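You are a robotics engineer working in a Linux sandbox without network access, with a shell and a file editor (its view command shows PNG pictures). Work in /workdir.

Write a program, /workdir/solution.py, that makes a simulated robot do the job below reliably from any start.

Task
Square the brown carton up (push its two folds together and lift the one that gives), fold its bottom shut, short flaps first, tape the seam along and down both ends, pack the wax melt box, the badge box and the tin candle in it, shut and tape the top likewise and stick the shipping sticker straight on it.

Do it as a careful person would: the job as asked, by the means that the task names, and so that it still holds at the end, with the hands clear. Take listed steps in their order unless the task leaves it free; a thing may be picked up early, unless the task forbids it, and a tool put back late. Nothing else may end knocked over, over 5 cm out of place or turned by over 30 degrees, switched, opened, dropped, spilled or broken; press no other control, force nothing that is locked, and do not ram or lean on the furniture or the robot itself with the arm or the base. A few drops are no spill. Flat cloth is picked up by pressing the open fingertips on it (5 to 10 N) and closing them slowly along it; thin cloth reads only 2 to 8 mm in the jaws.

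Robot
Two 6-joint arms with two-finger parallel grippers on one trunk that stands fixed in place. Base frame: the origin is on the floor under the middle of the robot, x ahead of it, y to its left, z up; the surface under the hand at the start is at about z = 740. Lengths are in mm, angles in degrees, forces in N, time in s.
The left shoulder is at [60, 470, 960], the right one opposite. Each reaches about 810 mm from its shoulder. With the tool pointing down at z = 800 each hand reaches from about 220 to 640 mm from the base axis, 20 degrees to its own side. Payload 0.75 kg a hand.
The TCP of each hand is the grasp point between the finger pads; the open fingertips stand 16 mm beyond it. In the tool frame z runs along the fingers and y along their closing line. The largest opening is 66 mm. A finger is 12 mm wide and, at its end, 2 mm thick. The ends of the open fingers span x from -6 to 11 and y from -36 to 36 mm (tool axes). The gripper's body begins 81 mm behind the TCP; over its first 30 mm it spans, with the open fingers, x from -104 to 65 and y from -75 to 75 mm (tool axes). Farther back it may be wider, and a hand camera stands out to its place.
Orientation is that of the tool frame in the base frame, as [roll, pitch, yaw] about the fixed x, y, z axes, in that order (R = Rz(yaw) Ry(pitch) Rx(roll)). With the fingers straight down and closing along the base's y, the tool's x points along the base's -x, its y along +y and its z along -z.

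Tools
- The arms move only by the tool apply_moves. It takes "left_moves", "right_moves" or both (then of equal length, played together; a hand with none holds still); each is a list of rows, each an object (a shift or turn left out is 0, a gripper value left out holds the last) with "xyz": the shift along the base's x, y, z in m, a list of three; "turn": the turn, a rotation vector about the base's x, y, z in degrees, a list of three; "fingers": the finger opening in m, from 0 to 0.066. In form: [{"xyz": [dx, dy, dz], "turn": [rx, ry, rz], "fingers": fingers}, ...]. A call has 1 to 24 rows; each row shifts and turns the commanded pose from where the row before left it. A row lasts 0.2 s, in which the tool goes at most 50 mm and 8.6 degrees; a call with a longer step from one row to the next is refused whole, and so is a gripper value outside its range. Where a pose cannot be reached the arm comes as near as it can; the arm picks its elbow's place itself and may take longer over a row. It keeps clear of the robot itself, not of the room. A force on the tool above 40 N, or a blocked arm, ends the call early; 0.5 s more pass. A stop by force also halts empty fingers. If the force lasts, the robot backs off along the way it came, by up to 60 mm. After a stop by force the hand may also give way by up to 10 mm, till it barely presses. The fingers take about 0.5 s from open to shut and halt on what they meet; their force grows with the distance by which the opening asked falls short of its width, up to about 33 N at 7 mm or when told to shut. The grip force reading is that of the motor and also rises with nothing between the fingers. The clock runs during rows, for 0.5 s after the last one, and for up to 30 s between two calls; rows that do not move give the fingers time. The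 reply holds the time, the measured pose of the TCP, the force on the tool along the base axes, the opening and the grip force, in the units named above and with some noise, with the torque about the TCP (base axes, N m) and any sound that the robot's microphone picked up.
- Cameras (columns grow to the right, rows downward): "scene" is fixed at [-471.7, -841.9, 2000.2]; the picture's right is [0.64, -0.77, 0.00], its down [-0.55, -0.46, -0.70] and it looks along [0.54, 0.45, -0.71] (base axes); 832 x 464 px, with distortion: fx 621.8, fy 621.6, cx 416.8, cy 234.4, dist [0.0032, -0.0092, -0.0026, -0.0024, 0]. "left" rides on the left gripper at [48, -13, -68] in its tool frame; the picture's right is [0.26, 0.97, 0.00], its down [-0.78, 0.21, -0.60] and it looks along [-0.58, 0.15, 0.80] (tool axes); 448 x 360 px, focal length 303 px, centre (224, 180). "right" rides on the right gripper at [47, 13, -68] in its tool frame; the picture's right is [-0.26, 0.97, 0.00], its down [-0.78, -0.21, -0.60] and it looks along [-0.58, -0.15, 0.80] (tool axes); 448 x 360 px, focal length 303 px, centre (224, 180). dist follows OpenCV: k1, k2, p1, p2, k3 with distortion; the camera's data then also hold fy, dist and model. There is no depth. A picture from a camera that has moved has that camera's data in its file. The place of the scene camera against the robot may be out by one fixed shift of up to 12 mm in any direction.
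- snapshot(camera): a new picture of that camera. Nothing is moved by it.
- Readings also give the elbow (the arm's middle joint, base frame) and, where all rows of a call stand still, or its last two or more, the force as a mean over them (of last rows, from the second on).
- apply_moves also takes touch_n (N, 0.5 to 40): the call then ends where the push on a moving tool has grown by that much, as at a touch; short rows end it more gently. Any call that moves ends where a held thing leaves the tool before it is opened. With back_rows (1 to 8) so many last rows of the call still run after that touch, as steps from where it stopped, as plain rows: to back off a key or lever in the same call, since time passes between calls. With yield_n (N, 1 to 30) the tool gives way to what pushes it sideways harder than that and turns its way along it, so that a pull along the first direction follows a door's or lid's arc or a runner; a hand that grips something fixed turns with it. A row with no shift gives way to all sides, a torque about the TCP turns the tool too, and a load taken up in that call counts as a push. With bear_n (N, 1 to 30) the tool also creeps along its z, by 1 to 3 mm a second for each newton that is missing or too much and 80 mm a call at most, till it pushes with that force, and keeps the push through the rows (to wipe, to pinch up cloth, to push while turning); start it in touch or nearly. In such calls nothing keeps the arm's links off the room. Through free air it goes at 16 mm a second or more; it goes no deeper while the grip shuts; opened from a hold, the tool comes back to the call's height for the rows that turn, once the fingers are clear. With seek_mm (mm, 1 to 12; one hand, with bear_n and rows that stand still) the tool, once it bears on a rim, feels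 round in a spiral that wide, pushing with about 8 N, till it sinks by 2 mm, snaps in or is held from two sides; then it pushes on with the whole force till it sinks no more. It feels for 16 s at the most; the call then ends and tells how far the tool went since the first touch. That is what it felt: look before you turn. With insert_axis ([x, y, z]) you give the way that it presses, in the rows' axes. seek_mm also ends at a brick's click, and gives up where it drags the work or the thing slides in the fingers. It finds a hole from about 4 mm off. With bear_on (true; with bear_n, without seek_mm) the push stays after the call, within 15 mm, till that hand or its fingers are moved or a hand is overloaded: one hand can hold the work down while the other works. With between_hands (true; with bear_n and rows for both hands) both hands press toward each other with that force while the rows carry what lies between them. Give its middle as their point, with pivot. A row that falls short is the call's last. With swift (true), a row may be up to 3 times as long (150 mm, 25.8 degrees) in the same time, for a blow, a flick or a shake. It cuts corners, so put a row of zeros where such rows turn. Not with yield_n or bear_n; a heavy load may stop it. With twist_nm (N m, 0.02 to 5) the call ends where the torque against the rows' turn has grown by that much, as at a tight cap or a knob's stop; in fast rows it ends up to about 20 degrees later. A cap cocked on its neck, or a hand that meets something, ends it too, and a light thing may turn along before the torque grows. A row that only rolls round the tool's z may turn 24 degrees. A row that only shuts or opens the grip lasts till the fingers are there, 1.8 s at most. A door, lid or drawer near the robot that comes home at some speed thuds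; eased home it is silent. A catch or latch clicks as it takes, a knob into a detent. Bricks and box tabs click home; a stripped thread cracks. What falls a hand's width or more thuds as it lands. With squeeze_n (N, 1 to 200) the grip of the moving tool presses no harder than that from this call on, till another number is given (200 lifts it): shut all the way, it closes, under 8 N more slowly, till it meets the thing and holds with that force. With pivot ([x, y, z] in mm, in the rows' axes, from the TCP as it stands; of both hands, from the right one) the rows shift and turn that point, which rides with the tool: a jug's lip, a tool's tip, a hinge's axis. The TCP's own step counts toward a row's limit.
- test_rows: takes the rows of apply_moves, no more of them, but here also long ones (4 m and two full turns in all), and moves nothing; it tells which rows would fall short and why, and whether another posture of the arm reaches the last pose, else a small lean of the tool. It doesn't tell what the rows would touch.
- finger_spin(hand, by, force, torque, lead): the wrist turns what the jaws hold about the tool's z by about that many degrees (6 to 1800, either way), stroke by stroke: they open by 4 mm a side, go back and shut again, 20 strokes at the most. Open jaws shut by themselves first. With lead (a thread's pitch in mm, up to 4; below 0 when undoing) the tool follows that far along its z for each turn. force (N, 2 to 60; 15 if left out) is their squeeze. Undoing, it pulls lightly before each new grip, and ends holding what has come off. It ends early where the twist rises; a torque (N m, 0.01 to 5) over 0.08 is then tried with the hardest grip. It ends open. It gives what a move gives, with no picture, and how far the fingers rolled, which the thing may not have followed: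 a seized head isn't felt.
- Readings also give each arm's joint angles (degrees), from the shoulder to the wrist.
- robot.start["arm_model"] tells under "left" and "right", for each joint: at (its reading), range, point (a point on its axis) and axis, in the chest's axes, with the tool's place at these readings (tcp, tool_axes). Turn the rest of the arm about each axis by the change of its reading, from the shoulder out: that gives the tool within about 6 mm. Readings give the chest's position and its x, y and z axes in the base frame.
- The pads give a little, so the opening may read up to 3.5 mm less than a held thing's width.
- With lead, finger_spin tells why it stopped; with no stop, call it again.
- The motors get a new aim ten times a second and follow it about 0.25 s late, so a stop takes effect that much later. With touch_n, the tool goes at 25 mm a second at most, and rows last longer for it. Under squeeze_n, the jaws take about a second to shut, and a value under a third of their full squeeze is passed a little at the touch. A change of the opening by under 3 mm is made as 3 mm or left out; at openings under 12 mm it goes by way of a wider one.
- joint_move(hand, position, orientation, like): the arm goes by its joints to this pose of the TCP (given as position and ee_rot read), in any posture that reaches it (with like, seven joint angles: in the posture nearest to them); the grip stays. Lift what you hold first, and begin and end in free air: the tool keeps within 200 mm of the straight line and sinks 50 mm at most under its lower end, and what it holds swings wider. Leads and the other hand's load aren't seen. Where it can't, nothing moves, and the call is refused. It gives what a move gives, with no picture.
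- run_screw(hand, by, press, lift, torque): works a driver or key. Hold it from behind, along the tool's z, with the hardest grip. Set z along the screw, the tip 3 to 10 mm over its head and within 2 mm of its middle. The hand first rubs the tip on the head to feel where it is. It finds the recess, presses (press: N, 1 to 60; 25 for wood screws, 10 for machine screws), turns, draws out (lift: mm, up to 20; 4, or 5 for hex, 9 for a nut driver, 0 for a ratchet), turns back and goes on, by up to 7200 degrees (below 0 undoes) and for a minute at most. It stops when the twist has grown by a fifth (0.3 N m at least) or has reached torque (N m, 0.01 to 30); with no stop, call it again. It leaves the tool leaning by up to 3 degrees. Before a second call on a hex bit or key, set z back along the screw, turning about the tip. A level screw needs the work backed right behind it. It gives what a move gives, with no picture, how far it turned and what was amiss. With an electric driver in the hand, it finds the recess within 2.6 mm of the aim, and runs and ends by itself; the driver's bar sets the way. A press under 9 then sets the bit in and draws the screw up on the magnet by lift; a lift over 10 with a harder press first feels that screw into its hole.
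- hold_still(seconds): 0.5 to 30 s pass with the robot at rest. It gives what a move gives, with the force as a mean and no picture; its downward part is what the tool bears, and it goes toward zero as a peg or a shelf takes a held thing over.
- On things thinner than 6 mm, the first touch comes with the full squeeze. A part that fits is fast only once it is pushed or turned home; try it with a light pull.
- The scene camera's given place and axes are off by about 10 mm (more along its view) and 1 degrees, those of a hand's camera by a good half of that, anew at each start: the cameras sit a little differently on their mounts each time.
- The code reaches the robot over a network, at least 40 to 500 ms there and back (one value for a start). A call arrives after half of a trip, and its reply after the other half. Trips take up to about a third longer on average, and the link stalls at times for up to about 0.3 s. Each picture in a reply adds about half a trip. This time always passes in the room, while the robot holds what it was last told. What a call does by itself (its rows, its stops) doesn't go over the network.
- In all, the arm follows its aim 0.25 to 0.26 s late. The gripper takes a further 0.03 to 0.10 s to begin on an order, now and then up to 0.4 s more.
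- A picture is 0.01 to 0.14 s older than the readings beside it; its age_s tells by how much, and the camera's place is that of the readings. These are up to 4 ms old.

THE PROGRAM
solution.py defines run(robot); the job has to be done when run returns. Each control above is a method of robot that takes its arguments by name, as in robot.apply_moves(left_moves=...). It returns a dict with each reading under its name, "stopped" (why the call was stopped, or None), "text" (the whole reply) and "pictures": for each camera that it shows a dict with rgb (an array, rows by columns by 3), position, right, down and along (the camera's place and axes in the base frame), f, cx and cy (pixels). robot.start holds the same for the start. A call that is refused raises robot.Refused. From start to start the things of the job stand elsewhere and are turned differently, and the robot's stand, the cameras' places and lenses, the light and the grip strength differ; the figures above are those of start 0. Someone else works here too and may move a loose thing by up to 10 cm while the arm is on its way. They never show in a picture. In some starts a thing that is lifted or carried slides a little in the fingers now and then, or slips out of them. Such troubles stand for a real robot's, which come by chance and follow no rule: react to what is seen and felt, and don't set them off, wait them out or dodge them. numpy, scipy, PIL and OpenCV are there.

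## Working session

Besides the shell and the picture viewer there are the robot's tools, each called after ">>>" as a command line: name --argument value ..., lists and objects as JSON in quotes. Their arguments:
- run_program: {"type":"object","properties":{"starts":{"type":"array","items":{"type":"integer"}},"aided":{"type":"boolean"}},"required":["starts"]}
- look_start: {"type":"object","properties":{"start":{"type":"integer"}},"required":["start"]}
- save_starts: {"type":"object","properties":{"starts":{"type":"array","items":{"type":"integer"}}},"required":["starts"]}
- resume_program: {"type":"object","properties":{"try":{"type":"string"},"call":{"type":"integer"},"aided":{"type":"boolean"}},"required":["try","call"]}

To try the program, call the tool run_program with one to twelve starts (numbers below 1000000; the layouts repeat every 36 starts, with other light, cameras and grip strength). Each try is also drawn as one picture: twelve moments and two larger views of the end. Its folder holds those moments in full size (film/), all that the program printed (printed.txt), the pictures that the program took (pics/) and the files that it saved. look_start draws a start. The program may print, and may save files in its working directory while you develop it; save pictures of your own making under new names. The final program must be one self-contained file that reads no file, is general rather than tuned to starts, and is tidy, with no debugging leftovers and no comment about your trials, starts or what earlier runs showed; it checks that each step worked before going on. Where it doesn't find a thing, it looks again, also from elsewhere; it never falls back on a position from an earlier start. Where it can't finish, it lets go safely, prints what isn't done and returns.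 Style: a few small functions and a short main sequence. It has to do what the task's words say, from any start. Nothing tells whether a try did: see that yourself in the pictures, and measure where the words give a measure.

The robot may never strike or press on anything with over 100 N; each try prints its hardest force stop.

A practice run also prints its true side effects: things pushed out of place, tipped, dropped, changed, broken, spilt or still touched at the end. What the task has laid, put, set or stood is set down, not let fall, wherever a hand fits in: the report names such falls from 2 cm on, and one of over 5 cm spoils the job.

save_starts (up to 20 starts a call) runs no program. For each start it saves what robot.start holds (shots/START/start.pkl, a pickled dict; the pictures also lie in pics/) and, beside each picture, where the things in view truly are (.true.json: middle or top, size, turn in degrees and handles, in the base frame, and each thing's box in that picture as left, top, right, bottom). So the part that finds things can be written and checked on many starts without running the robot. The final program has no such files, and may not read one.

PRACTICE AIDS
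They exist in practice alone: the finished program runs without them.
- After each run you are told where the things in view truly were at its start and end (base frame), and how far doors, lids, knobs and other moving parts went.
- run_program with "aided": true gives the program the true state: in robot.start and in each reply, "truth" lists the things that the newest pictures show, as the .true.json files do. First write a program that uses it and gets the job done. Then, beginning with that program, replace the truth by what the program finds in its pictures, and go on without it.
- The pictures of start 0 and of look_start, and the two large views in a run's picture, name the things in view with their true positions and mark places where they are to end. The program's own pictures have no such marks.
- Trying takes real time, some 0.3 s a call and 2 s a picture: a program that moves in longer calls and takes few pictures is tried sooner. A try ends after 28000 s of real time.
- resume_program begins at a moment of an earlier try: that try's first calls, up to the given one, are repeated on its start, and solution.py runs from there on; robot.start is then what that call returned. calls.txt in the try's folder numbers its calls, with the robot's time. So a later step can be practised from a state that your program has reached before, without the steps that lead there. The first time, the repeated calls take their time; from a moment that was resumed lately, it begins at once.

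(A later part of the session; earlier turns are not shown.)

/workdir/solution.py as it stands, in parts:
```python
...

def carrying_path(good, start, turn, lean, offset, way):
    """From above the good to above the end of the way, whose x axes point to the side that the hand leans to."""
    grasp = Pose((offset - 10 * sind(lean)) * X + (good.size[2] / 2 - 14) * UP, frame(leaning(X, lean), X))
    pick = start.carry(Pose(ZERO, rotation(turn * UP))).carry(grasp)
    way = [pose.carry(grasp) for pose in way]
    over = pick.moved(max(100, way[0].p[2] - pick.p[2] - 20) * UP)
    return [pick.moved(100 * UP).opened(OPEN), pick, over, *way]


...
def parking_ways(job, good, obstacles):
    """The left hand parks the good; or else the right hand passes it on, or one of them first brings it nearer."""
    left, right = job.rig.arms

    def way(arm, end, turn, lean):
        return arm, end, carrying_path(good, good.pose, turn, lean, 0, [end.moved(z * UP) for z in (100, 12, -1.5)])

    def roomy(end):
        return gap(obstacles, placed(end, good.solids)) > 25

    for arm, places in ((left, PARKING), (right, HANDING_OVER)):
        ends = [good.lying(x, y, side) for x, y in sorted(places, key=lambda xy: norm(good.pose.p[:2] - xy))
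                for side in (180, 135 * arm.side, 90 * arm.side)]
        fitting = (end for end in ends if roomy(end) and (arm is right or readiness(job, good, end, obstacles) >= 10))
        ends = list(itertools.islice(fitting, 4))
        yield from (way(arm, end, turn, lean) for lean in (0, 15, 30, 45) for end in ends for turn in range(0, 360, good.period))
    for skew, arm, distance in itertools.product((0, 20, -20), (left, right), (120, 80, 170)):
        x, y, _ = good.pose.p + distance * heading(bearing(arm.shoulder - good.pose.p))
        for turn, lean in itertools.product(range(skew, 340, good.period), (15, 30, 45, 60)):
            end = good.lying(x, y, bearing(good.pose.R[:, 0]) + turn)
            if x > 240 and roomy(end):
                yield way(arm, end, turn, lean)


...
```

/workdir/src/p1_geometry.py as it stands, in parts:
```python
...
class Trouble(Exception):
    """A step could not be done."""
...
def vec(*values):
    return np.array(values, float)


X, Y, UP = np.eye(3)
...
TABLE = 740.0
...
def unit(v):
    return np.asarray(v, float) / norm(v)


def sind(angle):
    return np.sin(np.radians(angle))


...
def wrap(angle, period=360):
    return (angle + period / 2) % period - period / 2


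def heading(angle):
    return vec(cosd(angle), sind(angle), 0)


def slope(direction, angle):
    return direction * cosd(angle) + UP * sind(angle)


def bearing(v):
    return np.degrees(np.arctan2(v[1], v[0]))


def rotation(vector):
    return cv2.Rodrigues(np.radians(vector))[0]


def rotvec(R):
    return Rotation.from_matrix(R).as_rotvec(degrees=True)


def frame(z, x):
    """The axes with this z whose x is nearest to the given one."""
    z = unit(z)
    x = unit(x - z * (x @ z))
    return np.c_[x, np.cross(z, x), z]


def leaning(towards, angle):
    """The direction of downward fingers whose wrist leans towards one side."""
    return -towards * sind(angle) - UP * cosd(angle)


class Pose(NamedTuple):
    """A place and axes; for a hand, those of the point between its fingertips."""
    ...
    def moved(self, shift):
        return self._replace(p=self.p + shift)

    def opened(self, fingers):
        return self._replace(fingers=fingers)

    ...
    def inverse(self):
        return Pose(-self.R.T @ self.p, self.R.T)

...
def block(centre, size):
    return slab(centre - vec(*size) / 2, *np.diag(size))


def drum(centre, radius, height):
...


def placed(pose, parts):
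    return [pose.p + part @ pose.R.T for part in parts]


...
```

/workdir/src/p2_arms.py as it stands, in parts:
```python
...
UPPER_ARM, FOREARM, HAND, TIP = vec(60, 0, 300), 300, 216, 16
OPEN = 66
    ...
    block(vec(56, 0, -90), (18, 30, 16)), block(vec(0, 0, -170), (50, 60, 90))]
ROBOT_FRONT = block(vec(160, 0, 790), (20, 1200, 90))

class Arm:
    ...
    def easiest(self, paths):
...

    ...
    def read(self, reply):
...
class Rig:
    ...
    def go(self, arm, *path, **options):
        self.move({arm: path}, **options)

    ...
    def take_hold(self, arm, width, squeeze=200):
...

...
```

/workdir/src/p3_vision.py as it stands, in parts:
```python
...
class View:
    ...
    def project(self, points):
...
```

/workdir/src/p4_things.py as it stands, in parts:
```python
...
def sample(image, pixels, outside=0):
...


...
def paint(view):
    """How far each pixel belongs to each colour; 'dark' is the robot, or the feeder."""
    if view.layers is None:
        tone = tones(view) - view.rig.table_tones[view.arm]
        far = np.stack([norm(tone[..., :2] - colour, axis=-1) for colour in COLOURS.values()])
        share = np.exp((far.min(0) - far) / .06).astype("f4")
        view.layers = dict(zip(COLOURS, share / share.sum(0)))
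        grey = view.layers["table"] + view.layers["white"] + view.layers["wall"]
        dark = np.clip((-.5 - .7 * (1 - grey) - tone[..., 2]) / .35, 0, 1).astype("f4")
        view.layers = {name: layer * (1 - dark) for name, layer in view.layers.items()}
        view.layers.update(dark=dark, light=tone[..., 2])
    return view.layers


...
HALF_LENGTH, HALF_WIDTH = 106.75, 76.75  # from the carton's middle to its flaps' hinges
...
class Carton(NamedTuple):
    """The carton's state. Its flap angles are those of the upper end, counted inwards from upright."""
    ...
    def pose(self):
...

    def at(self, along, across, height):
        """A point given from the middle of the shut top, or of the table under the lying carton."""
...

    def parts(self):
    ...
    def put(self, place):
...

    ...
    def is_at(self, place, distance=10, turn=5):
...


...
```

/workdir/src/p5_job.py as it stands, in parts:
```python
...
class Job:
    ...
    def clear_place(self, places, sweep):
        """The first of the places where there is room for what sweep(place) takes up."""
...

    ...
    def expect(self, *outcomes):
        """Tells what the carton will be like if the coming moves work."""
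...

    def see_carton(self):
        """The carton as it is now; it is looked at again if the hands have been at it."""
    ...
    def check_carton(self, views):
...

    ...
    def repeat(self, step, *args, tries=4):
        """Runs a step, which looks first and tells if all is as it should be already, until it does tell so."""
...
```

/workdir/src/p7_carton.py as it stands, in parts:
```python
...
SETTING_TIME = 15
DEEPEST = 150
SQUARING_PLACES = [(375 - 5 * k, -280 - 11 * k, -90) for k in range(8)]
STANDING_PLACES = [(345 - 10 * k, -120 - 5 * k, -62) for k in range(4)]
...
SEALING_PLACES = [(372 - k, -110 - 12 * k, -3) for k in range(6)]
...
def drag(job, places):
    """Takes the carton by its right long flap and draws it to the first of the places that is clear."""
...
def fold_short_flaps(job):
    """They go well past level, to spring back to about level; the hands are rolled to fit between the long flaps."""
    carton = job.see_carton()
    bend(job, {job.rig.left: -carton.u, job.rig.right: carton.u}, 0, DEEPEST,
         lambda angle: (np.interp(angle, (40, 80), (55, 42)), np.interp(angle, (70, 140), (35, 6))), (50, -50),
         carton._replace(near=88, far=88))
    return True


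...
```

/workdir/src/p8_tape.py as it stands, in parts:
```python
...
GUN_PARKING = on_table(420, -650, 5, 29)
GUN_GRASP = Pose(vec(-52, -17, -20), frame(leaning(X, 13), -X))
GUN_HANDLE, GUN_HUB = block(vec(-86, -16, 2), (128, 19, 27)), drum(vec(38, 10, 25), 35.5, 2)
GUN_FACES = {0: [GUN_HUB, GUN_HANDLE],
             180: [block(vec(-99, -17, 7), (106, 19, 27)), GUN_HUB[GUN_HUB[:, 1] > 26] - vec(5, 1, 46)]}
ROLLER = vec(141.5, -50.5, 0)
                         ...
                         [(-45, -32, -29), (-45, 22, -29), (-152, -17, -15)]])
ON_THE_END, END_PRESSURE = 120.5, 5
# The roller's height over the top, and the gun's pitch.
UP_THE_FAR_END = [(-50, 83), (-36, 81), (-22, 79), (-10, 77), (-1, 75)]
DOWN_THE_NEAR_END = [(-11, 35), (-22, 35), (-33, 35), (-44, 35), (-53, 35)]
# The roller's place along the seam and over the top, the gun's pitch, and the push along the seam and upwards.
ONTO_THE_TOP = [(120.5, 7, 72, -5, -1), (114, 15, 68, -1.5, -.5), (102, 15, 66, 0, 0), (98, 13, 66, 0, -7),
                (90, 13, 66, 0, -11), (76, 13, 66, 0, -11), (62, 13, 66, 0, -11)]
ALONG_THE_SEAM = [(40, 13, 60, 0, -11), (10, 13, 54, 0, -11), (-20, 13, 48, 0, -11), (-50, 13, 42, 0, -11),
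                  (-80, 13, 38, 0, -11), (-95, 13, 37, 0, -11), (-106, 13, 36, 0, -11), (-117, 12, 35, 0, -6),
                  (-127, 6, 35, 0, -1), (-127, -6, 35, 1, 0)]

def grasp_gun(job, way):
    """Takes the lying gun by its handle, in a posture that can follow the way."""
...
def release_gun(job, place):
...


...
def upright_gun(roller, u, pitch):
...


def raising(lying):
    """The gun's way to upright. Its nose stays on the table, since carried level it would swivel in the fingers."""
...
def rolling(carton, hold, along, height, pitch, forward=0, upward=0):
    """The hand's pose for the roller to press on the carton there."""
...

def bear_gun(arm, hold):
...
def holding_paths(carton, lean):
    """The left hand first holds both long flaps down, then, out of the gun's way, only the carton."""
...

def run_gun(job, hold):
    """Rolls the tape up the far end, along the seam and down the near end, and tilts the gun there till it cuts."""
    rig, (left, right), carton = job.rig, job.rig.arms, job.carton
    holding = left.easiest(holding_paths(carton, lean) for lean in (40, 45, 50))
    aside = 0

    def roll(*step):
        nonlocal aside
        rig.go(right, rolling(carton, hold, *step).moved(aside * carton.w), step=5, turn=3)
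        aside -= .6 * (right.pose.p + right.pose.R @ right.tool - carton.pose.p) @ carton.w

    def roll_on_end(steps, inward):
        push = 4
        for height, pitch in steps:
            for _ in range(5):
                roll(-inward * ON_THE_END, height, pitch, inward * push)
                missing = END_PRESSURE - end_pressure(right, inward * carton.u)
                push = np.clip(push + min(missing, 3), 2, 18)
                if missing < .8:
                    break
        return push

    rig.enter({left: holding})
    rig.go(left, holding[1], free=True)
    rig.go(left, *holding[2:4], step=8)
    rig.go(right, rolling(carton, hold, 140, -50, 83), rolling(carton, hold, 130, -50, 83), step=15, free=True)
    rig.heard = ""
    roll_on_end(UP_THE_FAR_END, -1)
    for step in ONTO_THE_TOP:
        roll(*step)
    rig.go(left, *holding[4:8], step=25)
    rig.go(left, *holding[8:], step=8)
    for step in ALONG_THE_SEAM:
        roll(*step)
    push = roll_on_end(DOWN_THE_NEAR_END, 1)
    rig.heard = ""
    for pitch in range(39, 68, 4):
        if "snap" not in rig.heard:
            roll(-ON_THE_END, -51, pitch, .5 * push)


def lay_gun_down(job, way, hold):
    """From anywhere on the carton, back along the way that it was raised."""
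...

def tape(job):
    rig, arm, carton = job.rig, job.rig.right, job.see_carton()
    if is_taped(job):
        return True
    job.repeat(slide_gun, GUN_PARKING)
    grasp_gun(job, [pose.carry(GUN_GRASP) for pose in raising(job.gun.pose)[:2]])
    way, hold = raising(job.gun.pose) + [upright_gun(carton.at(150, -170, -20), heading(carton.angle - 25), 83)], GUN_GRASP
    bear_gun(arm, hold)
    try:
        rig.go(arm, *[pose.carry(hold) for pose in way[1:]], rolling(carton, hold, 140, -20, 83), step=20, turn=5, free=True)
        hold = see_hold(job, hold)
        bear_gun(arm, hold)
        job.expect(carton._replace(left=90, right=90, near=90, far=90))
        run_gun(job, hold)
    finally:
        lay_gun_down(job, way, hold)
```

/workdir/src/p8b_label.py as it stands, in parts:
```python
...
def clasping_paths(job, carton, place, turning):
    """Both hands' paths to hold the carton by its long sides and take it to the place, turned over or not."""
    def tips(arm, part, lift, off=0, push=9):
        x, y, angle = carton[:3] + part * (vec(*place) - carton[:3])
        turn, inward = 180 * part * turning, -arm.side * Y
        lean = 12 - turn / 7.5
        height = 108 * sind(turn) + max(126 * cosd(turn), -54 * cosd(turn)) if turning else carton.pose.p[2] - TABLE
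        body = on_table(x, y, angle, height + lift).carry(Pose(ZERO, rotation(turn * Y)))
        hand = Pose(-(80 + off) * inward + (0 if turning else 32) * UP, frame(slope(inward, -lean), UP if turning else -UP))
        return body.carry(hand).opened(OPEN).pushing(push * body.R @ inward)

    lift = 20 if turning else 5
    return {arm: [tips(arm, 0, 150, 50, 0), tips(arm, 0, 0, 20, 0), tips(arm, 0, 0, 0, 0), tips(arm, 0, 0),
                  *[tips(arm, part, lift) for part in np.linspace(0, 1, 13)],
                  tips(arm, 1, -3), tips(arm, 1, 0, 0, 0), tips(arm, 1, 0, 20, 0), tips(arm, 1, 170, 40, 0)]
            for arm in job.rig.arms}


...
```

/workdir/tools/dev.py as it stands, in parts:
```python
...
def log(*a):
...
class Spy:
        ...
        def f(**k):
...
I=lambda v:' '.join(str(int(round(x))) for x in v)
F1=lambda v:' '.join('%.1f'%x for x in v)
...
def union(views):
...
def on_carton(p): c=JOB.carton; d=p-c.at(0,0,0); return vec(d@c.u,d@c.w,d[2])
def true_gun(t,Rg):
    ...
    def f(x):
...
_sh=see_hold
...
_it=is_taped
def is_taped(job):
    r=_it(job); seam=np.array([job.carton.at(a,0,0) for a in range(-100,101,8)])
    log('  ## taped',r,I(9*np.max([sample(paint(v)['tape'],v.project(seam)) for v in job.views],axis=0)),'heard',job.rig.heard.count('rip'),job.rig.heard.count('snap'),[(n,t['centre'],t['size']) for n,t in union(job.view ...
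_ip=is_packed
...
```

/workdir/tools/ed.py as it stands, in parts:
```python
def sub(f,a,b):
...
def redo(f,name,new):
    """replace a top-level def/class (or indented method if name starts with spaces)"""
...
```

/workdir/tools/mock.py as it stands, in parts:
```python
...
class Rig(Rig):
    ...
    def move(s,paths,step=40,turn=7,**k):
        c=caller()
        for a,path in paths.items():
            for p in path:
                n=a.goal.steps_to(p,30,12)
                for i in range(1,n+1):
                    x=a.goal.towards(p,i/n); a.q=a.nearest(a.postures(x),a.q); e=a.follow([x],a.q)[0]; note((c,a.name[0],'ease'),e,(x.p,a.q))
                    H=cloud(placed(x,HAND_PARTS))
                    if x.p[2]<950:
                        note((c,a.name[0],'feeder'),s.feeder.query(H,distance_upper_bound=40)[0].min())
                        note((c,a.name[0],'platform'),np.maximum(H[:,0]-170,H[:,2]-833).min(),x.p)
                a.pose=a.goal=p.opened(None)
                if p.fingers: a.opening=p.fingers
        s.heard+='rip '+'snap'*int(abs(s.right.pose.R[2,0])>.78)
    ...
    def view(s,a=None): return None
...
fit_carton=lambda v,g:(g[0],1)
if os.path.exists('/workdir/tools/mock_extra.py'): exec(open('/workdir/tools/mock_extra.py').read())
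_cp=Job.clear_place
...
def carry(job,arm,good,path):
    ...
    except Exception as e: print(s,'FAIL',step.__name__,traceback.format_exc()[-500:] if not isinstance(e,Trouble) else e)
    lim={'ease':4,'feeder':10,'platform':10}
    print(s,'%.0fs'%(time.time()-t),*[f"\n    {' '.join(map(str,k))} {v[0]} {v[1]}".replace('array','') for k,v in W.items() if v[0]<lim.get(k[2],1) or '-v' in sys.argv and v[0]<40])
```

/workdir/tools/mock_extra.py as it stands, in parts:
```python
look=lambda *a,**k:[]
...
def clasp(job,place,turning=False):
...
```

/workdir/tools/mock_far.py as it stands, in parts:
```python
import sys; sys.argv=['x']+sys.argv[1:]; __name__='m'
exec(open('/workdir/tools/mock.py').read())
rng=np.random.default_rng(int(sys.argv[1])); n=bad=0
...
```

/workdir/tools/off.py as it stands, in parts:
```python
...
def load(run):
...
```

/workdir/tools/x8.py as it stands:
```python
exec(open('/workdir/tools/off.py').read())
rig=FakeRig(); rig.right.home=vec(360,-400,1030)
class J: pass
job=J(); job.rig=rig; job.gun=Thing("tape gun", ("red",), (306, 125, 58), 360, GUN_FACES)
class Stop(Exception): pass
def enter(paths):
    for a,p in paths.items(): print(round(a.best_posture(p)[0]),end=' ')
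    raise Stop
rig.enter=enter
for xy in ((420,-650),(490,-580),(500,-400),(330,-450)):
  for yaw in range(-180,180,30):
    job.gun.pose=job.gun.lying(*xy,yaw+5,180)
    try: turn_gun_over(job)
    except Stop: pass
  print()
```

View /workdir/view/a.png

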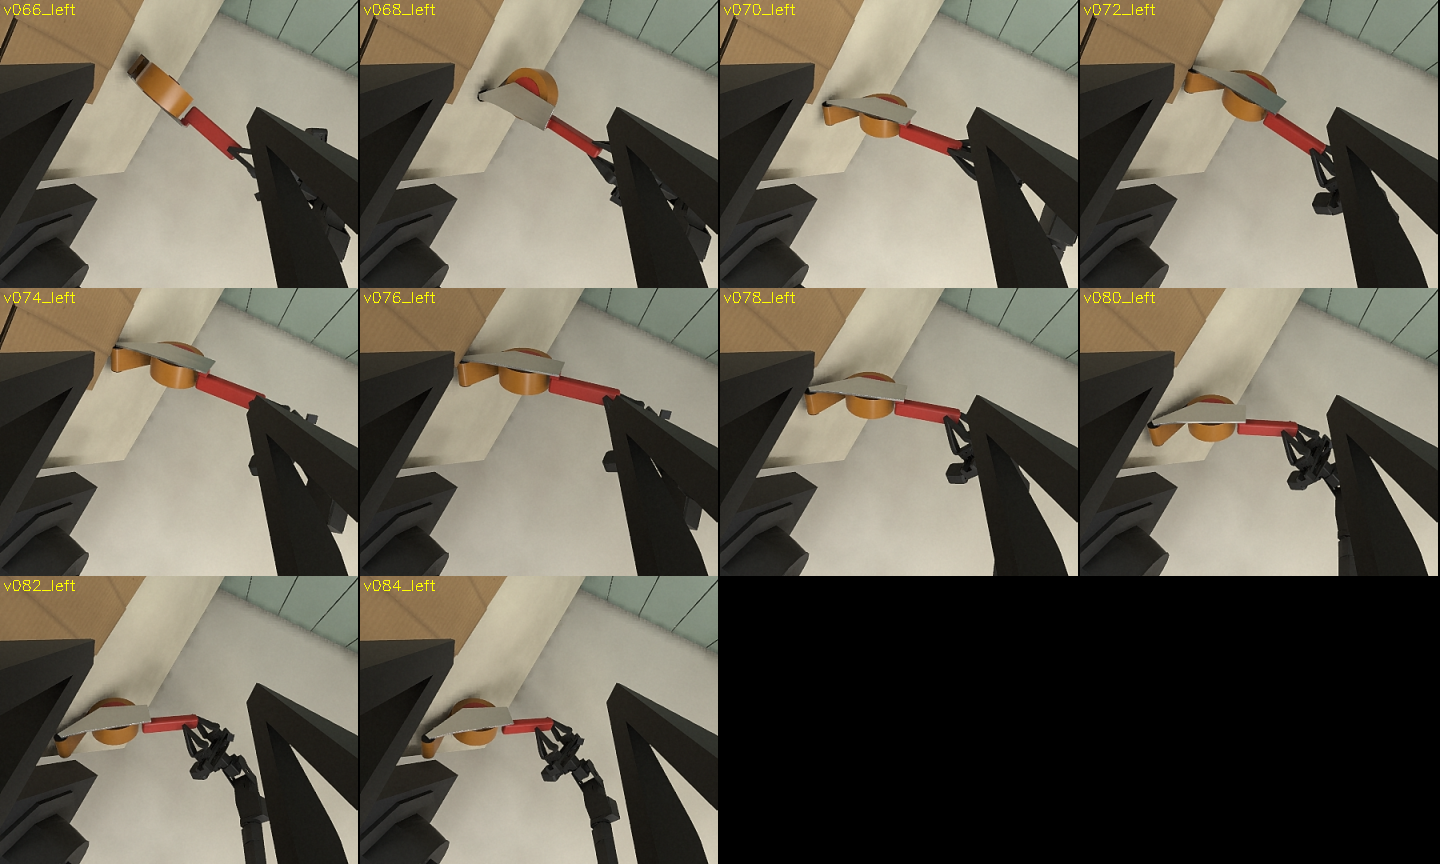

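```bash
cd /workdir; cat > /tmp/e.py <<'E'
exec(open('/workdir/tools/ed.py').read())
redo('p8','turn_gun_over','''
def turn_gun_over(job):
    """For a gun on its wrong face: held lightly by its handle's end, it swings upright and is laid on the right one."""
    rig, arm, gun, middle = job.rig, job.rig.right, job.gun.pose, vec(400, -620, TABLE)

    def path_with(slant, angle, side):
        def tips(point, towards, lean):
            axes = frame(leaning(heading(towards), lean), side * heading(towards))
            return Pose(point + TIP * axes[:, 2], axes)

        first, last = bearing(gun.R[:, 0]), angle + 180
        start = tips(gun.p + gun.R @ vec(-125, -17, 8), first, slant)
        hanging = [tips(middle + 300 * UP, first + part * wrap(last - first), lean)
                   for part, lean in ((0, 0), (.5, 0), (1, -30), (1, 20))]
        arc = [tips(middle + 145 * heading(angle) + 281 * slope(heading(last), tilt), last, 20)
               for tilt in np.linspace(60, 6.5, 5)]
        return [start.moved(100 * UP).opened(OPEN), start.moved(40 * UP), start, *hanging, *arc]

    path = arm.easiest(path_with(*option) for option in itertools.product((0, -20, 20), (5, 45, -35), (-1, 1)))
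    rig.enter({arm: path})
    rig.go(arm, path[1], free=True)
    rig.go(arm, path[2], step=15)
    rig.take_hold(arm, 20, squeeze=12)
    rig.go(arm, *path[3:6], step=20)
    rig.take_hold(arm, 20)
    rig.go(arm, *path[6:], step=15, turn=5)
    release_gun(job, GUN_PARKING)
''')
E
python3 /tmp/e.py; python3 tools/x8.py; cat tools/mock_extra.py
```

```text
22 17 25 25 22 18 20 25 24 25 24 20 
12 17 25 25 25 24 23 25 24 25 19 12 
11 12 19 25 25 25 24 24 24 25 25 17 
25 17 25 22 15 11 20 21 12 19 25 25 
look=lambda *a,**k:[]
see_hold=lambda job,hold:hold
is_taped=lambda job:min(job.carton.left,job.carton.right)>80
is_packed=lambda job,good:True
Job.find=lambda s,t:None
def _see(s):
    if s.guesses: s.carton,s.guesses=s.guesses[0],[]
    return s.carton
Job.see_carton=_see
sticker_on=lambda job:getattr(job,'stuck',None)
_label=label
def label(job):
    p=job.see_carton()[:3]; r=_label(job)
    if job.see_carton()[:3]==p: job.stuck=1
    else: W[('label','place',str(np.round(job.carton[:3])))]=(0,'')
    return r
_clasp=clasp
def clasp(job,place,turning=False):
    if not turning: W[('shift','place',str(np.round(place)))]=(0,'')
    _clasp(job,place,turning)
_sp=sticking_path
def sticking_path(job,side,twist):
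    W[('twist','','')]=(0 if twist else 1,twist); return _sp(job,side,twist)
end_pressure=lambda a,d:5
_bend=bend
def bend(job,sides,first,last,*a):
    if last<100: return _bend(job,sides,first,last,*a)
    P=job.carton.parts(); tree=cKDTree(np.vstack([p[0]+np.array(list(itertools.product(np.linspace(0,1,70),np.linspace(0,1,25),(0,1))))@(p[[4,2,1]]-p[0]) for p in (P[1],P[7])])); mv=job.rig.move
    def move(paths,**k):
        for arm,path in paths.items():
            for p in path:
                H=np.vstack([h[0]+np.array(list(itertools.product(*[np.linspace(0,1,14)]*3)))@(h[[4,2,1]]-h[0]) for h in placed(p,HAND_PARTS[2:])])
                note(('short '+job.carton.stance,arm.name[0],'rail'),tree.query(H,distance_upper_bound=40)[0].min())
        mv(paths,**k)
    job.rig.move=move; _bend(job,sides,first,last,*a); job.rig.move=mv
```

```bash
cd /workdir; cat > /tmp/e.py <<'E'
exec(open('/workdir/tools/ed.py').read())
sub('p8','Pose(vec(-52, -17, -20)','Pose(vec(-53, -17, -20)')
sub('p8','block(vec(-86, -16, 2), (128, 19, 27)), drum(vec(38, 10, 25), 35.5, 2)','block(vec(-90, -17, 2), (128, 19, 27)), drum(vec(37, 10, 25), 35.5, 2)')
sub('p8','- vec(5, 1, 46)]','- vec(4, 1, 46)]')
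sub('p8','ON_THE_END, END_PRESSURE = 120.5, 5\n','ON_THE_END, SWIVEL = 120.5, 2.4\n')
sub('p8','''UP_THE_FAR_END = [(-50, 83), (-36, 81), (-22, 79), (-10, 77), (-1, 75)]
DOWN_THE_NEAR_END = [(-11, 35), (-22, 35), (-33, 35), (-44, 35), (-53, 35)]
''','''UP_THE_FAR_END = [(-50, 83), (-50, 83), (-48, 83), (-36, 81), (-24, 79), (-13, 77), (-6, 76)]
DOWN_THE_NEAR_END = [(-12, 33), (-16, 33), (-25, 33), (-35, 33), (-46, 33), (-56, 33)]
''')
sub('p8','ONTO_THE_TOP = [(120.5, 7, 72, -5, -1),','ONTO_THE_TOP = [(120.5, 0, 74, -7, 0), (120.5, 7, 72, -5, -1),')
sub('p8','''(-80, 13, 38, 0, -11), (-95, 13, 37, 0, -11), (-106, 13, 36, 0, -11), (-117, 12, 35, 0, -6),
                  (-127, 6, 35, 0, -1), (-127, -6, 35, 1, 0)]''','''(-80, 13, 38, 0, -11), (-95, 13, 36, 0, -11), (-106, 13, 35, 0, -11), (-117, 12, 34, 0, -6),
                  (-126, 6, 33, 0, -1), (-126, -6, 33, 1, 0)]''')
redo('p8','end_pressure','')
redo('p8','see_hold','''
def slipped(slide, swivel):
    """The hand's pose on the gun, which always swivels a little under its weight."""
    return Pose(GUN_GRASP.p - slide * X, rotation(-swivel * Y) @ GUN_GRASP.R)


def see_hold(job):
    """Measures how the gun sits in the fingers, and makes sure that the carton has stayed."""
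    rig, hand = job.rig, job.rig.right.pose
    views = look(rig, rig.left, job.carton.at(-70, 110, 240), hand.p) + [rig.view()]
    (slide, swivel, *_), quality = fit(lambda n: placed(hand.moved(n[2:]).carry(slipped(*n[:2]).inverse()), [GUN_HANDLE]),
                                       (0, SWIVEL, 0, 0, 0), (8, 3, 3, 3, .5), views, job.gun.colours)
    job.check_carton(views[-1:])
    if quality < .25 or abs(slide) > 18 or abs(swivel - SWIVEL) > 7:
        raise Trouble("the tape gun has slipped in the fingers")
    return slipped(slide, (swivel + SWIVEL) / 2)
''')
redo('p8','run_gun','''
def run_gun(job, hold):
    """Rolls the tape up the far end, along the seam and down the near end, and tilts the gun there till it cuts.

    Tape that sticks is heard ripping off the roll.
    """
    rig, (left, right), carton = job.rig, job.rig.arms, job.carton
    holding = left.easiest(holding_paths(carton, lean) for lean in (40, 45, 50))
    aside = 0

    def roll(*step):
        nonlocal aside
        rig.go(right, rolling(carton, hold, *step).moved(aside * carton.w), step=5, turn=3)
        aside = np.clip(aside - .6 * (right.pose.p + right.pose.R @ right.tool - carton.pose.p) @ carton.w, -12, 12)

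    def roll_on_end(steps, inward):
        rig.heard, push = "", 9.5
        for height, pitch in steps:
            roll(-inward * ON_THE_END, height, pitch, inward * push)
            push = push if "rip" in rig.heard else min(push + 1.2, 13)

    rig.enter({left: holding})
    rig.go(left, holding[1], free=True)
    rig.go(left, *holding[2:4], step=8)
    rig.go(right, rolling(carton, hold, 140, -50, 83), rolling(carton, hold, 130, -50, 83), step=15, free=True)
    roll_on_end(UP_THE_FAR_END, -1)
    if rig.heard.count("rip") < 2:
        raise Trouble("the tape did not stick to the far end")
    for step in ONTO_THE_TOP:
        roll(*step)
    rig.go(left, *holding[4:8], step=25)
    rig.go(left, *holding[8:], step=8)
    for step in ALONG_THE_SEAM:
        roll(*step)
    roll_on_end(DOWN_THE_NEAR_END, 1)
    for pitch in range(38, 80, 5):
        if "snap" not in rig.heard:
            roll(-ON_THE_END, -54, pitch, 6)
''')
redo('p8','is_taped','''
def shows_tape(views, points, across, normal):
    """Whether each of the points of a face is more orange, in some view of that face, than the card beside it."""
    def contrast(view):
        warmth = [sample(paint(view)["warmth"], view.project(points + off * across), np.nan) for off in (-10, 10, -46, 46)]
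        return np.nan_to_num(np.minimum(*warmth[:2]) - np.maximum(*warmth[2:]))

    seen = [contrast(view) for view in views if unit(view.camera.p - points[0]) @ normal > .25]
    return np.max([np.zeros(len(points)), *seen], axis=0) > .1


def seam_is_taped(job, carton):
    return shows_tape(job.views, np.array([carton.at(along, 0, 0) for along in range(-91, 92, 14)]), carton.w, UP)


def is_taped(job):
    """Whether the pictures show tape all along the seam and down the near end."""
    carton = job.carton
    if min(carton.left, carton.right) < 80 or not seam_is_taped(job, carton).all():
        return False
    end = np.array([carton.at(-HALF_LENGTH - 2, 0, -down) for down in (18, 28, 38)])
    views = job.views + look(job.rig, job.rig.left, carton.at(-225, 70, 160), end[1])
    return shows_tape(views, end, carton.w, -carton.u).all()
''')
redo('p8','tape','''
def tape(job):
    rig, arm, carton = job.rig, job.rig.right, job.see_carton()
    if is_taped(job):
        return True
    if not any(carton.is_at(place, 20, 6) for place in SEALING_PLACES):
        if carton.right < 80:
            drag(job, SEALING_PLACES)
        else:
            clasp(job, job.clear_place(SEALING_PLACES, lambda place: carton.put(place).parts()))
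        return False
    job.repeat(slide_gun, GUN_PARKING)
    grasp_gun(job, [pose.carry(GUN_GRASP) for pose in raising(job.gun.pose)[:2]])
    way = raising(job.gun.pose) + [upright_gun(carton.at(150, -170, -20), heading(carton.angle - 25), 83)]
    hold = slipped(0, SWIVEL)
    bear_gun(arm, hold)
    try:
        rig.go(arm, *[pose.carry(hold) for pose in way[1:]], rolling(carton, hold, 140, -20, 83), step=20, turn=5, free=True)
        hold = see_hold(job)
        bear_gun(arm, hold)
        job.expect(carton._replace(left=90, right=90, near=90, far=90))
        run_gun(job, hold)
    finally:
        lay_gun_down(job, way, hold)
''')
sub('p4','view.layers.update(dark=dark, light=tone[..., 2])','view.layers.update(dark=dark, light=tone[..., 2], warmth=tone[..., 0] + tone[..., 1])')
# flip
sub('p8b','''    """Both hands' paths to hold the carton by its long sides and take it to the place, turned over or not."""
    def tips(arm, part, lift, off=0, push=9):''','''    """Both hands' paths to hold the carton by its long sides and take it to the place, turned over or not.

    One hand is open and the other nearly shut, so that three points are sure to bear.
    """
    def tips(arm, part, lift, off=0, push=10):''')
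sub('p8b','Pose(-(80 + off) * inward','Pose(-(79 + off) * inward')
sub('p8b','return body.carry(hand).opened(OPEN).pushing','return body.carry(hand).opened(OPEN if arm.side > 0 or off > 30 else 15).pushing')
sub('p8b','''    carton = job.see_carton()
    if carton.stance == "upright":
        return True

    def sweep''','''    carton = Carton(*job.see_carton()[:4], 90, 90, 90, 90, "inverted")
    if seam_is_taped(job, carton).mean() < .5:
        job.carton = job.carton if job.carton.stance == "upright" else Carton(*carton[:4], stance="upright")
        return True
    job.carton = carton

    def sweep''')
# platform
sub('p2','ROBOT_FRONT = block(vec(160, 0, 790), (20, 1200, 90))','ROBOT_FRONT = block(vec(166, 0, 792), (20, 1200, 102))')
sub('p6','''def carrying_path(good, start, turn, lean, offset, way):
    """From above the good to above the end of the way, whose x axes point to the side that the hand leans to."""
    grasp = Pose((offset - 10 * sind(lean)) * X + (good.size[2] / 2 - 14) * UP, frame(leaning(X, lean), X))''','''def carrying_path(good, start, turn, lean, offset, way, tilt=0):
    """From above the good to above the end of the way, whose x axes point to the side that the hand leans to."""
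    grasp = Pose((offset - 10 * sind(lean)) * X + (good.size[2] / 2 - 14) * UP, rotation(tilt * X) @ frame(leaning(X, lean), X))''')
sub('p6','''    def way(arm, end, turn, lean):
        return arm, end, carrying_path(good, good.pose, turn, lean, 0, [end.moved(z * UP) for z in (100, 12, -1.5)])
''','''    def way(arm, end, turn, lean, tilt=0):
        return arm, end, carrying_path(good, good.pose, turn, lean, 0, [end.moved(z * UP) for z in (100, 12, -1.5)], tilt)
''')
sub('p6','''        yield from (way(arm, end, turn, lean) for lean in (0, 15, 30, 45) for end in ends for turn in range(0, 360, good.period))
''','''        for lean, tilt in ((0, 0), (15, 0), (30, 0), (45, 0), (0, 13), (0, -13)):
            yield from (way(arm, end, turn, lean, tilt) for end in ends for turn in range(0, 360, good.period))
''')
sub('p7','DEEPEST = 150\n','DEEPEST = {"inverted": 150, "upright": 143}\n')
sub('p7','job.rig.right: carton.u}, 0, DEEPEST,','job.rig.right: carton.u}, 0, DEEPEST[carton.stance],')
# dev
D='/workdir/tools/dev.py'
redo(D,'see_hold','''
def see_hold(job):
    n=len(SHOTS); P=job.rig.right.pose; h=hold=slipped(0,SWIVEL)
    try: h=_sh(job); return h
    finally:
        T={}
        for s in SHOTS[n:]: T.update(s['truth'])
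        g0,g1=P.carry(hold.inverse()),P.carry(h.inverse()); t=T.get('red tape gun')
        log('  ## hold: roller nominal',F1(on_carton(g0.p+g0.R@ROLLER)),'fit',F1(on_carton(g1.p+g1.R@ROLLER)),'raw',F1(FITS[-2][0]) if len(FITS[-2][0])==5 else '',[round(f[1],2) for f in FITS if len(f[0])==5][-1:],'true',t and (F1(on_carton(true_gun(t,g0.R)[0])),F1(rotvec(g0.R.T@true_gun(t,g0.R)[1]))))
FITS=[]; _fit=fit
def fit(*a,**k):
    r=_fit(*a,**k); FITS.append(r); return r
''')
sub(D,'''    r=_it(job); seam=np.array([job.carton.at(a,0,0) for a in range(-100,101,8)])
    log('  ## taped',r,I(9*np.max([sample(paint(v)['tape'],v.project(seam)) for v in job.views],axis=0)),'heard',job.rig.heard.count('rip'),job.rig.heard.count('snap'),[(n,t['centre'],t['size']) for n,t in union(job.views).items() if 'tape' in n and 'gun' not in n]); return r''','''    r=_it(job); log('  ## taped',r); return r
_st=shows_tape
def shows_tape(*a):
    r=_st(*a); log('  ## shows',''.join(str(int(x)) for x in r)); return r''')
M='/workdir/tools/mock_extra.py'
sub(M,'see_hold=lambda job,hold:hold','see_hold=lambda job:slipped(0,SWIVEL)\nseam_is_taped=lambda job,c:np.array([job.carton.stance=="inverted"])')
sub(M,'end_pressure=lambda a,d:5\n','')
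sub('/workdir/tools/mock.py',"np.maximum(H[:,0]-170,H[:,2]-833)","np.maximum(H[:,0]-178,H[:,2]-845)")
sub('/workdir/tools/mock.py',"'platform':10","'platform':3")
E
python3 /tmp/e.py; sed -i 's/^def fit(\*a,\*\*k):$/def fit(*a,**k):/' tools/dev.py; tools/bd; grep -n "_sh=see_hold" tools/dev.py; tools/mockall
```

```text
93:_sh=see_hold
0 6s 
 tape r platform -7 [108 -76 924] 
 turn_over place [ 330 -130 2] 0 
 shift place [ 330 -130 2] 0 
 label l platform -2 [299 -76 858]
1 6s 
 tape r platform -7 [108 -76 924] 
 label l platform -2 [299 -76 858]
2 5s 
 park l feeder 7 
 tape r platform -7 [108 -76 924] 
 label l platform -2 [299 -76 858]
3 6s 
 tape r platform -7 [108 -76 924] 
 turn_over place [ 330 -190 2] 0 
 shift place [ 330 -190 2] 0 
 open_out l ease 1 (([ 328, -139, 972]), ([ 62, 52, 26, 13, 75, 154])) 
 twist 0 65 
 label l platform -4 [270 289 823]
4 5s 
 tape r platform -7 [108 -76 924] 
 label l platform -2 [299 -76 858]
5 5s 
 tape r platform -7 [108 -76 924] 
 label l platform -2 [299 -76 858]
6 6s 
 tape r platform -7 [108 -76 924] 
 shift place [ 330 -110 2] 0 
 label l platform -2 [299 -76 858]
7 9s 
 tape r platform -7 [108 -76 924] 
 turn_over place [ 330 -170 2] 0 
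 shift place [ 330 -170 2] 0 
 label l platform -2 [299 -76 858]
8 6s 
 slide_flat place [ 340 -357 -90] 0 
 square_up l ease 0 (([ 340, -176, 744]), ([ 62, 70, 37, 24, 43, -132])) 
 drag place [ 367 -170 -3] 0 
 tape r platform -7 [ 103 -136 924] 
 turn_over place [ 330 -170 2] 0 
 drag place [321 -94 -47] 0 
 drag place [ 336 -123 -32] 0 
 twist 0 -20 
 label l platform -3 [ 295 -116 858]
9 9s 
 slide_flat place [ 370 -291 -90] 0 
 tape r platform -7 [108 -76 924] 
 twist 0 -20 
 label l platform -1 [300 -56 858]
10 7s 
 tape r platform -7 [108 -76 924] 
 label l platform -2 [299 -76 858]
11 5s 
 tape r platform -7 [108 -76 924] 
 label l platform -2 [299 -76 858]
12 6s 
 park l feeder 9 
 tape r platform -7 [108 -76 924] 
 label l platform -2 [299 -76 858]
13 6s 
 slide_flat place [ 350 -335 -90] 0 
 drag place [ 369 -146 -3] 0 
 tape r platform -7 [ 105 -112 924] 
 drag place [ 324 -107 -14] 0 
 twist 0 -20 
 label l platform -2 [297 -92 858]
14 6s 
 tape r platform -7 [108 -76 924] 
 label l platform -2 [299 -76 858]
15 6s 
 tape r platform -7 [108 -76 924] 
 label l platform -2 [299 -76 858]
16 8s 
 tape r platform -7 [108 -76 924] 
 label l platform -2 [299 -76 858]
17 8s 
 tape r platform -7 [108 -76 924] 
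 label l platform -2 [299 -76 858]
18 5s 
 tape r platform -7 [108 -76 924] 
 label l platform -2 [299 -76 858]
19 5s 
 tape r platform -7 [108 -76 924] 
 label l platform -2 [299 -76 858]
20 6s 
 slide_flat place [ 355 -324 -90] 0 
 drag place [ 370 -134 -3] 0 
 tape r platform -7 [ 106 -100 924] 
 twist 0 -20 
 label l platform -2 [298 -80 858]
21 5s 
 tape r platform -7 [108 -76 924] 
 label l platform -2 [299 -76 858]
22 7s 
 tape r platform -7 [108 -76 924] 
 label l platform -2 [299 -76 858]
23 7s 
 park r feeder 4 
 tape r platform -7 [108 -76 924] 
 label l platform -2 [299 -76 858]
24 7s 
 park l feeder 8 
 tape r platform -7 [108 -76 924] 
 turn_over place [ 315 -190 8] 0 
 shift place [ 315 -190 8] 0 
 drag place [303 -60 -62] 0 
 twist 0 -65
25 5s 
 tape r platform -7 [108 -76 924] 
 twist 0 -20 
 label l platform -1 [300 -56 858]
26 7s 
 tape r platform -7 [108 -76 924] 
 label l platform -2 [299 -76 858]
27 5s 
 tape r platform -7 [108 -76 924] 
 label l platform -2 [299 -76 858]
28 4s 
 tape r platform -7 [108 -76 924] 
 pack l feeder 5 
 label l platform -2 [299 -76 858]
29 6s 
 tape r platform -7 [108 -76 924] 
 label l platform -2 [299 -76 858]
30 8s 
 slide_flat r ease 2 (([426, -3, 831]), ([ 52, 62, 27, 0, 90, -36])) 
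 tape r platform -7 [108 -76 924] 
 label l platform -2 [299 -76 858]
31 7s 
 tape r platform -7 [108 -76 924] 
 shift place [ 330 -110 2] 0 
 label l platform -2 [299 -76 858]
32 7s 
 tape r platform -7 [108 -76 924] 
 label l platform -2 [299 -76 858]
33 7s 
 tape r platform -7 [108 -76 924] 
 label l platform -2 [299 -76 858]
34 9s 
 tape r platform -7 [108 -76 924] 
 label l platform -2 [299 -76 858]
35 8s 
 tape r platform -7 [108 -76 924] 
 label l platform -2 [299 -76 858]
```

```bash
cd /workdir; cat > tools/x9.py <<'E'
exec(open('/workdir/tools/off.py').read())
import re
for st in (0,3,13,16,33):
    rig,V,T=load(f'082_start{st}'); L=open(f'/workdir/runs/082_start{st}/log.txt').read()
    for m in re.finditer(r'## \[(\d+)\] see_carton (inverted|upright) (\S+) (\S+) (\S+) (\S+) flaps (\S+ \S+ \S+ \S+)',L):
        n=int(m[1]); vs=[v for v in V if n-4<=v.n<=n]; c=Carton(*map(float,m.groups()[2:6]),90,90,90,90,'inverted')
        if n<200 and st!=0: continue
        pts=np.array([c.at(a,0,0) for a in range(-91,92,14)]); end=np.array([c.at(-HALF_LENGTH-2,0,-d) for d in (18,28,38,50,62,74)])
        def con(v,p):
            w=[sample(paint(v)["warmth"], v.project(p + off * c.w), np.nan) for off in (-10, 10, -46, 46)]
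            return np.nan_to_num(np.minimum(*w[:2]) - np.maximum(*w[2:]))
        print(st,n,m[7],'|',' '.join('%d'%x for x in 100*np.max([con(v,pts) for v in vs],0)),'| end',' '.join('%d'%x for x in 100*con(vs[-1],end)))
E
python3 tools/x9.py
```

```text
0 181 -5 3 1 1 | 0 0 1 13 29 30 24 16 -12 -11 -1 -2 0 -4 | end -10 -17 -16 -26 1 -1
0 212 -5 88 2 88 | -1 -1 0 0 0 5 0 2 8 -8 0 -1 -2 0 | end -10 1 0 3 0 -1
0 227 -4 88 2 88 | 0 0 0 0 0 0 7 25 1 0 0 0 0 0 | end 0 0 -1 -1 0 0
0 253 51 88 54 88 | 0 0 0 0 0 0 0 0 0 0 0 0 0 0 | end 0 0 0 0 -1 0
0 335 90 90 90 90 | 29 67 63 66 67 68 67 65 65 69 70 72 73 72 | end -1 -1 -1 0 0 0
3 200 -2 0 -1 -1 | 0 0 0 26 18 31 14 17 -27 -1 -2 2 2 1 | end 0 0 -1 -1 -1 -2
3 231 -1 88 -1 88 | 0 0 1 1 0 17 7 -4 7 -1 0 -1 0 -1 | end 0 0 -1 -1 0 0
3 246 -1 88 0 88 | 0 1 1 1 -1 0 0 0 0 -1 0 0 0 0 | end -2 -1 0 -1 0 0
3 272 53 88 52 88 | 0 0 0 0 0 0 0 0 0 0 0 0 0 0 | end -1 -1 -1 0 0 -1
3 366 90 90 90 90 | 74 76 74 74 72 74 73 72 73 72 73 73 73 75 | end 24 24 20 21 14 3
3 447 90 90 90 90 | 73 75 75 72 72 73 72 73 75 73 72 73 74 76 | end 23 23 24 20 13 2
13 206 -1 0 -1 1 | 0 0 1 23 27 24 35 12 16 0 0 0 -2 2 | end 0 -2 -2 0 -1 -2
13 237 0 88 -1 88 | 0 -1 0 0 0 10 8 14 42 0 -2 0 -1 -2 | end 0 -3 -1 -1 -1 -2
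13 252 1 88 -2 88 | 0 0 0 4 -1 1 0 0 12 2 0 -1 -2 -1 | end -1 -2 -2 0 0 -1
13 278 50 88 55 88 | -1 1 0 0 -1 0 0 1 1 0 0 0 0 0 | end -2 -2 -2 -2 -2 -1
13 376 90 90 90 90 | 77 79 80 76 76 77 74 74 76 76 75 74 76 77 | end 30 27 24 22 15 2
13 479 90 90 90 90 | 78 80 78 76 73 76 75 73 76 76 74 75 75 76 | end 27 27 23 24 13 1
16 226 -1 88 0 88 | -1 0 0 1 0 12 4 6 21 0 0 0 -1 0 | end -13 -11 -3 -3 1 1
16 241 0 88 -1 88 | 0 0 2 2 0 0 0 2 0 0 0 0 0 0 | end -2 -2 -1 0 -2 3
16 267 51 88 52 88 | 0 0 0 2 -1 0 0 0 1 0 0 0 2 -1 | end -2 -1 -2 -1 0 -1
16 363 90 90 90 90 | 65 63 68 66 66 70 69 68 65 69 69 69 72 71 | end 39 40 40 42 13 0
16 381 1 1 0 1 | 67 68 65 68 67 66 72 68 67 73 64 66 73 71 | end 77 83 83 75 11 -2
16 405 2 -1 -3 4 | 68 67 70 65 63 65 66 66 70 69 73 71 70 65 | end 84 80 81 52 -1 -3
16 429 3 0 -3 3 | 65 69 68 65 65 65 63 66 66 70 74 70 68 67 | end 83 85 82 49 3 -3
16 453 2 -1 -3 3 | 67 67 65 65 68 68 70 66 69 70 73 71 69 65 | end 76 75 74 41 4 -3
16 477 2 0 -2 -3 | 66 66 65 71 66 66 64 61 67 71 74 73 71 68 | end 74 77 78 50 0 -1
33 207 4 88 -3 88 | 0 0 0 0 -1 10 6 5 26 -1 -2 -1 -1 -1 | end 0 -1 -1 0 0 0
33 222 4 88 -3 88 | 0 0 0 0 0 9 2 3 4 0 0 0 0 0 | end -16 -13 -14 -1 1 2
33 248 55 88 51 88 | 0 0 0 0 0 0 0 0 0 0 0 0 0 0 | end 0 1 1 0 -6 -10
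33 363 39 88 55 88 | 0 0 0 0 0 0 0 0 -1 0 0 2 -1 0 | end 1 0 1 0 -6 -9
```

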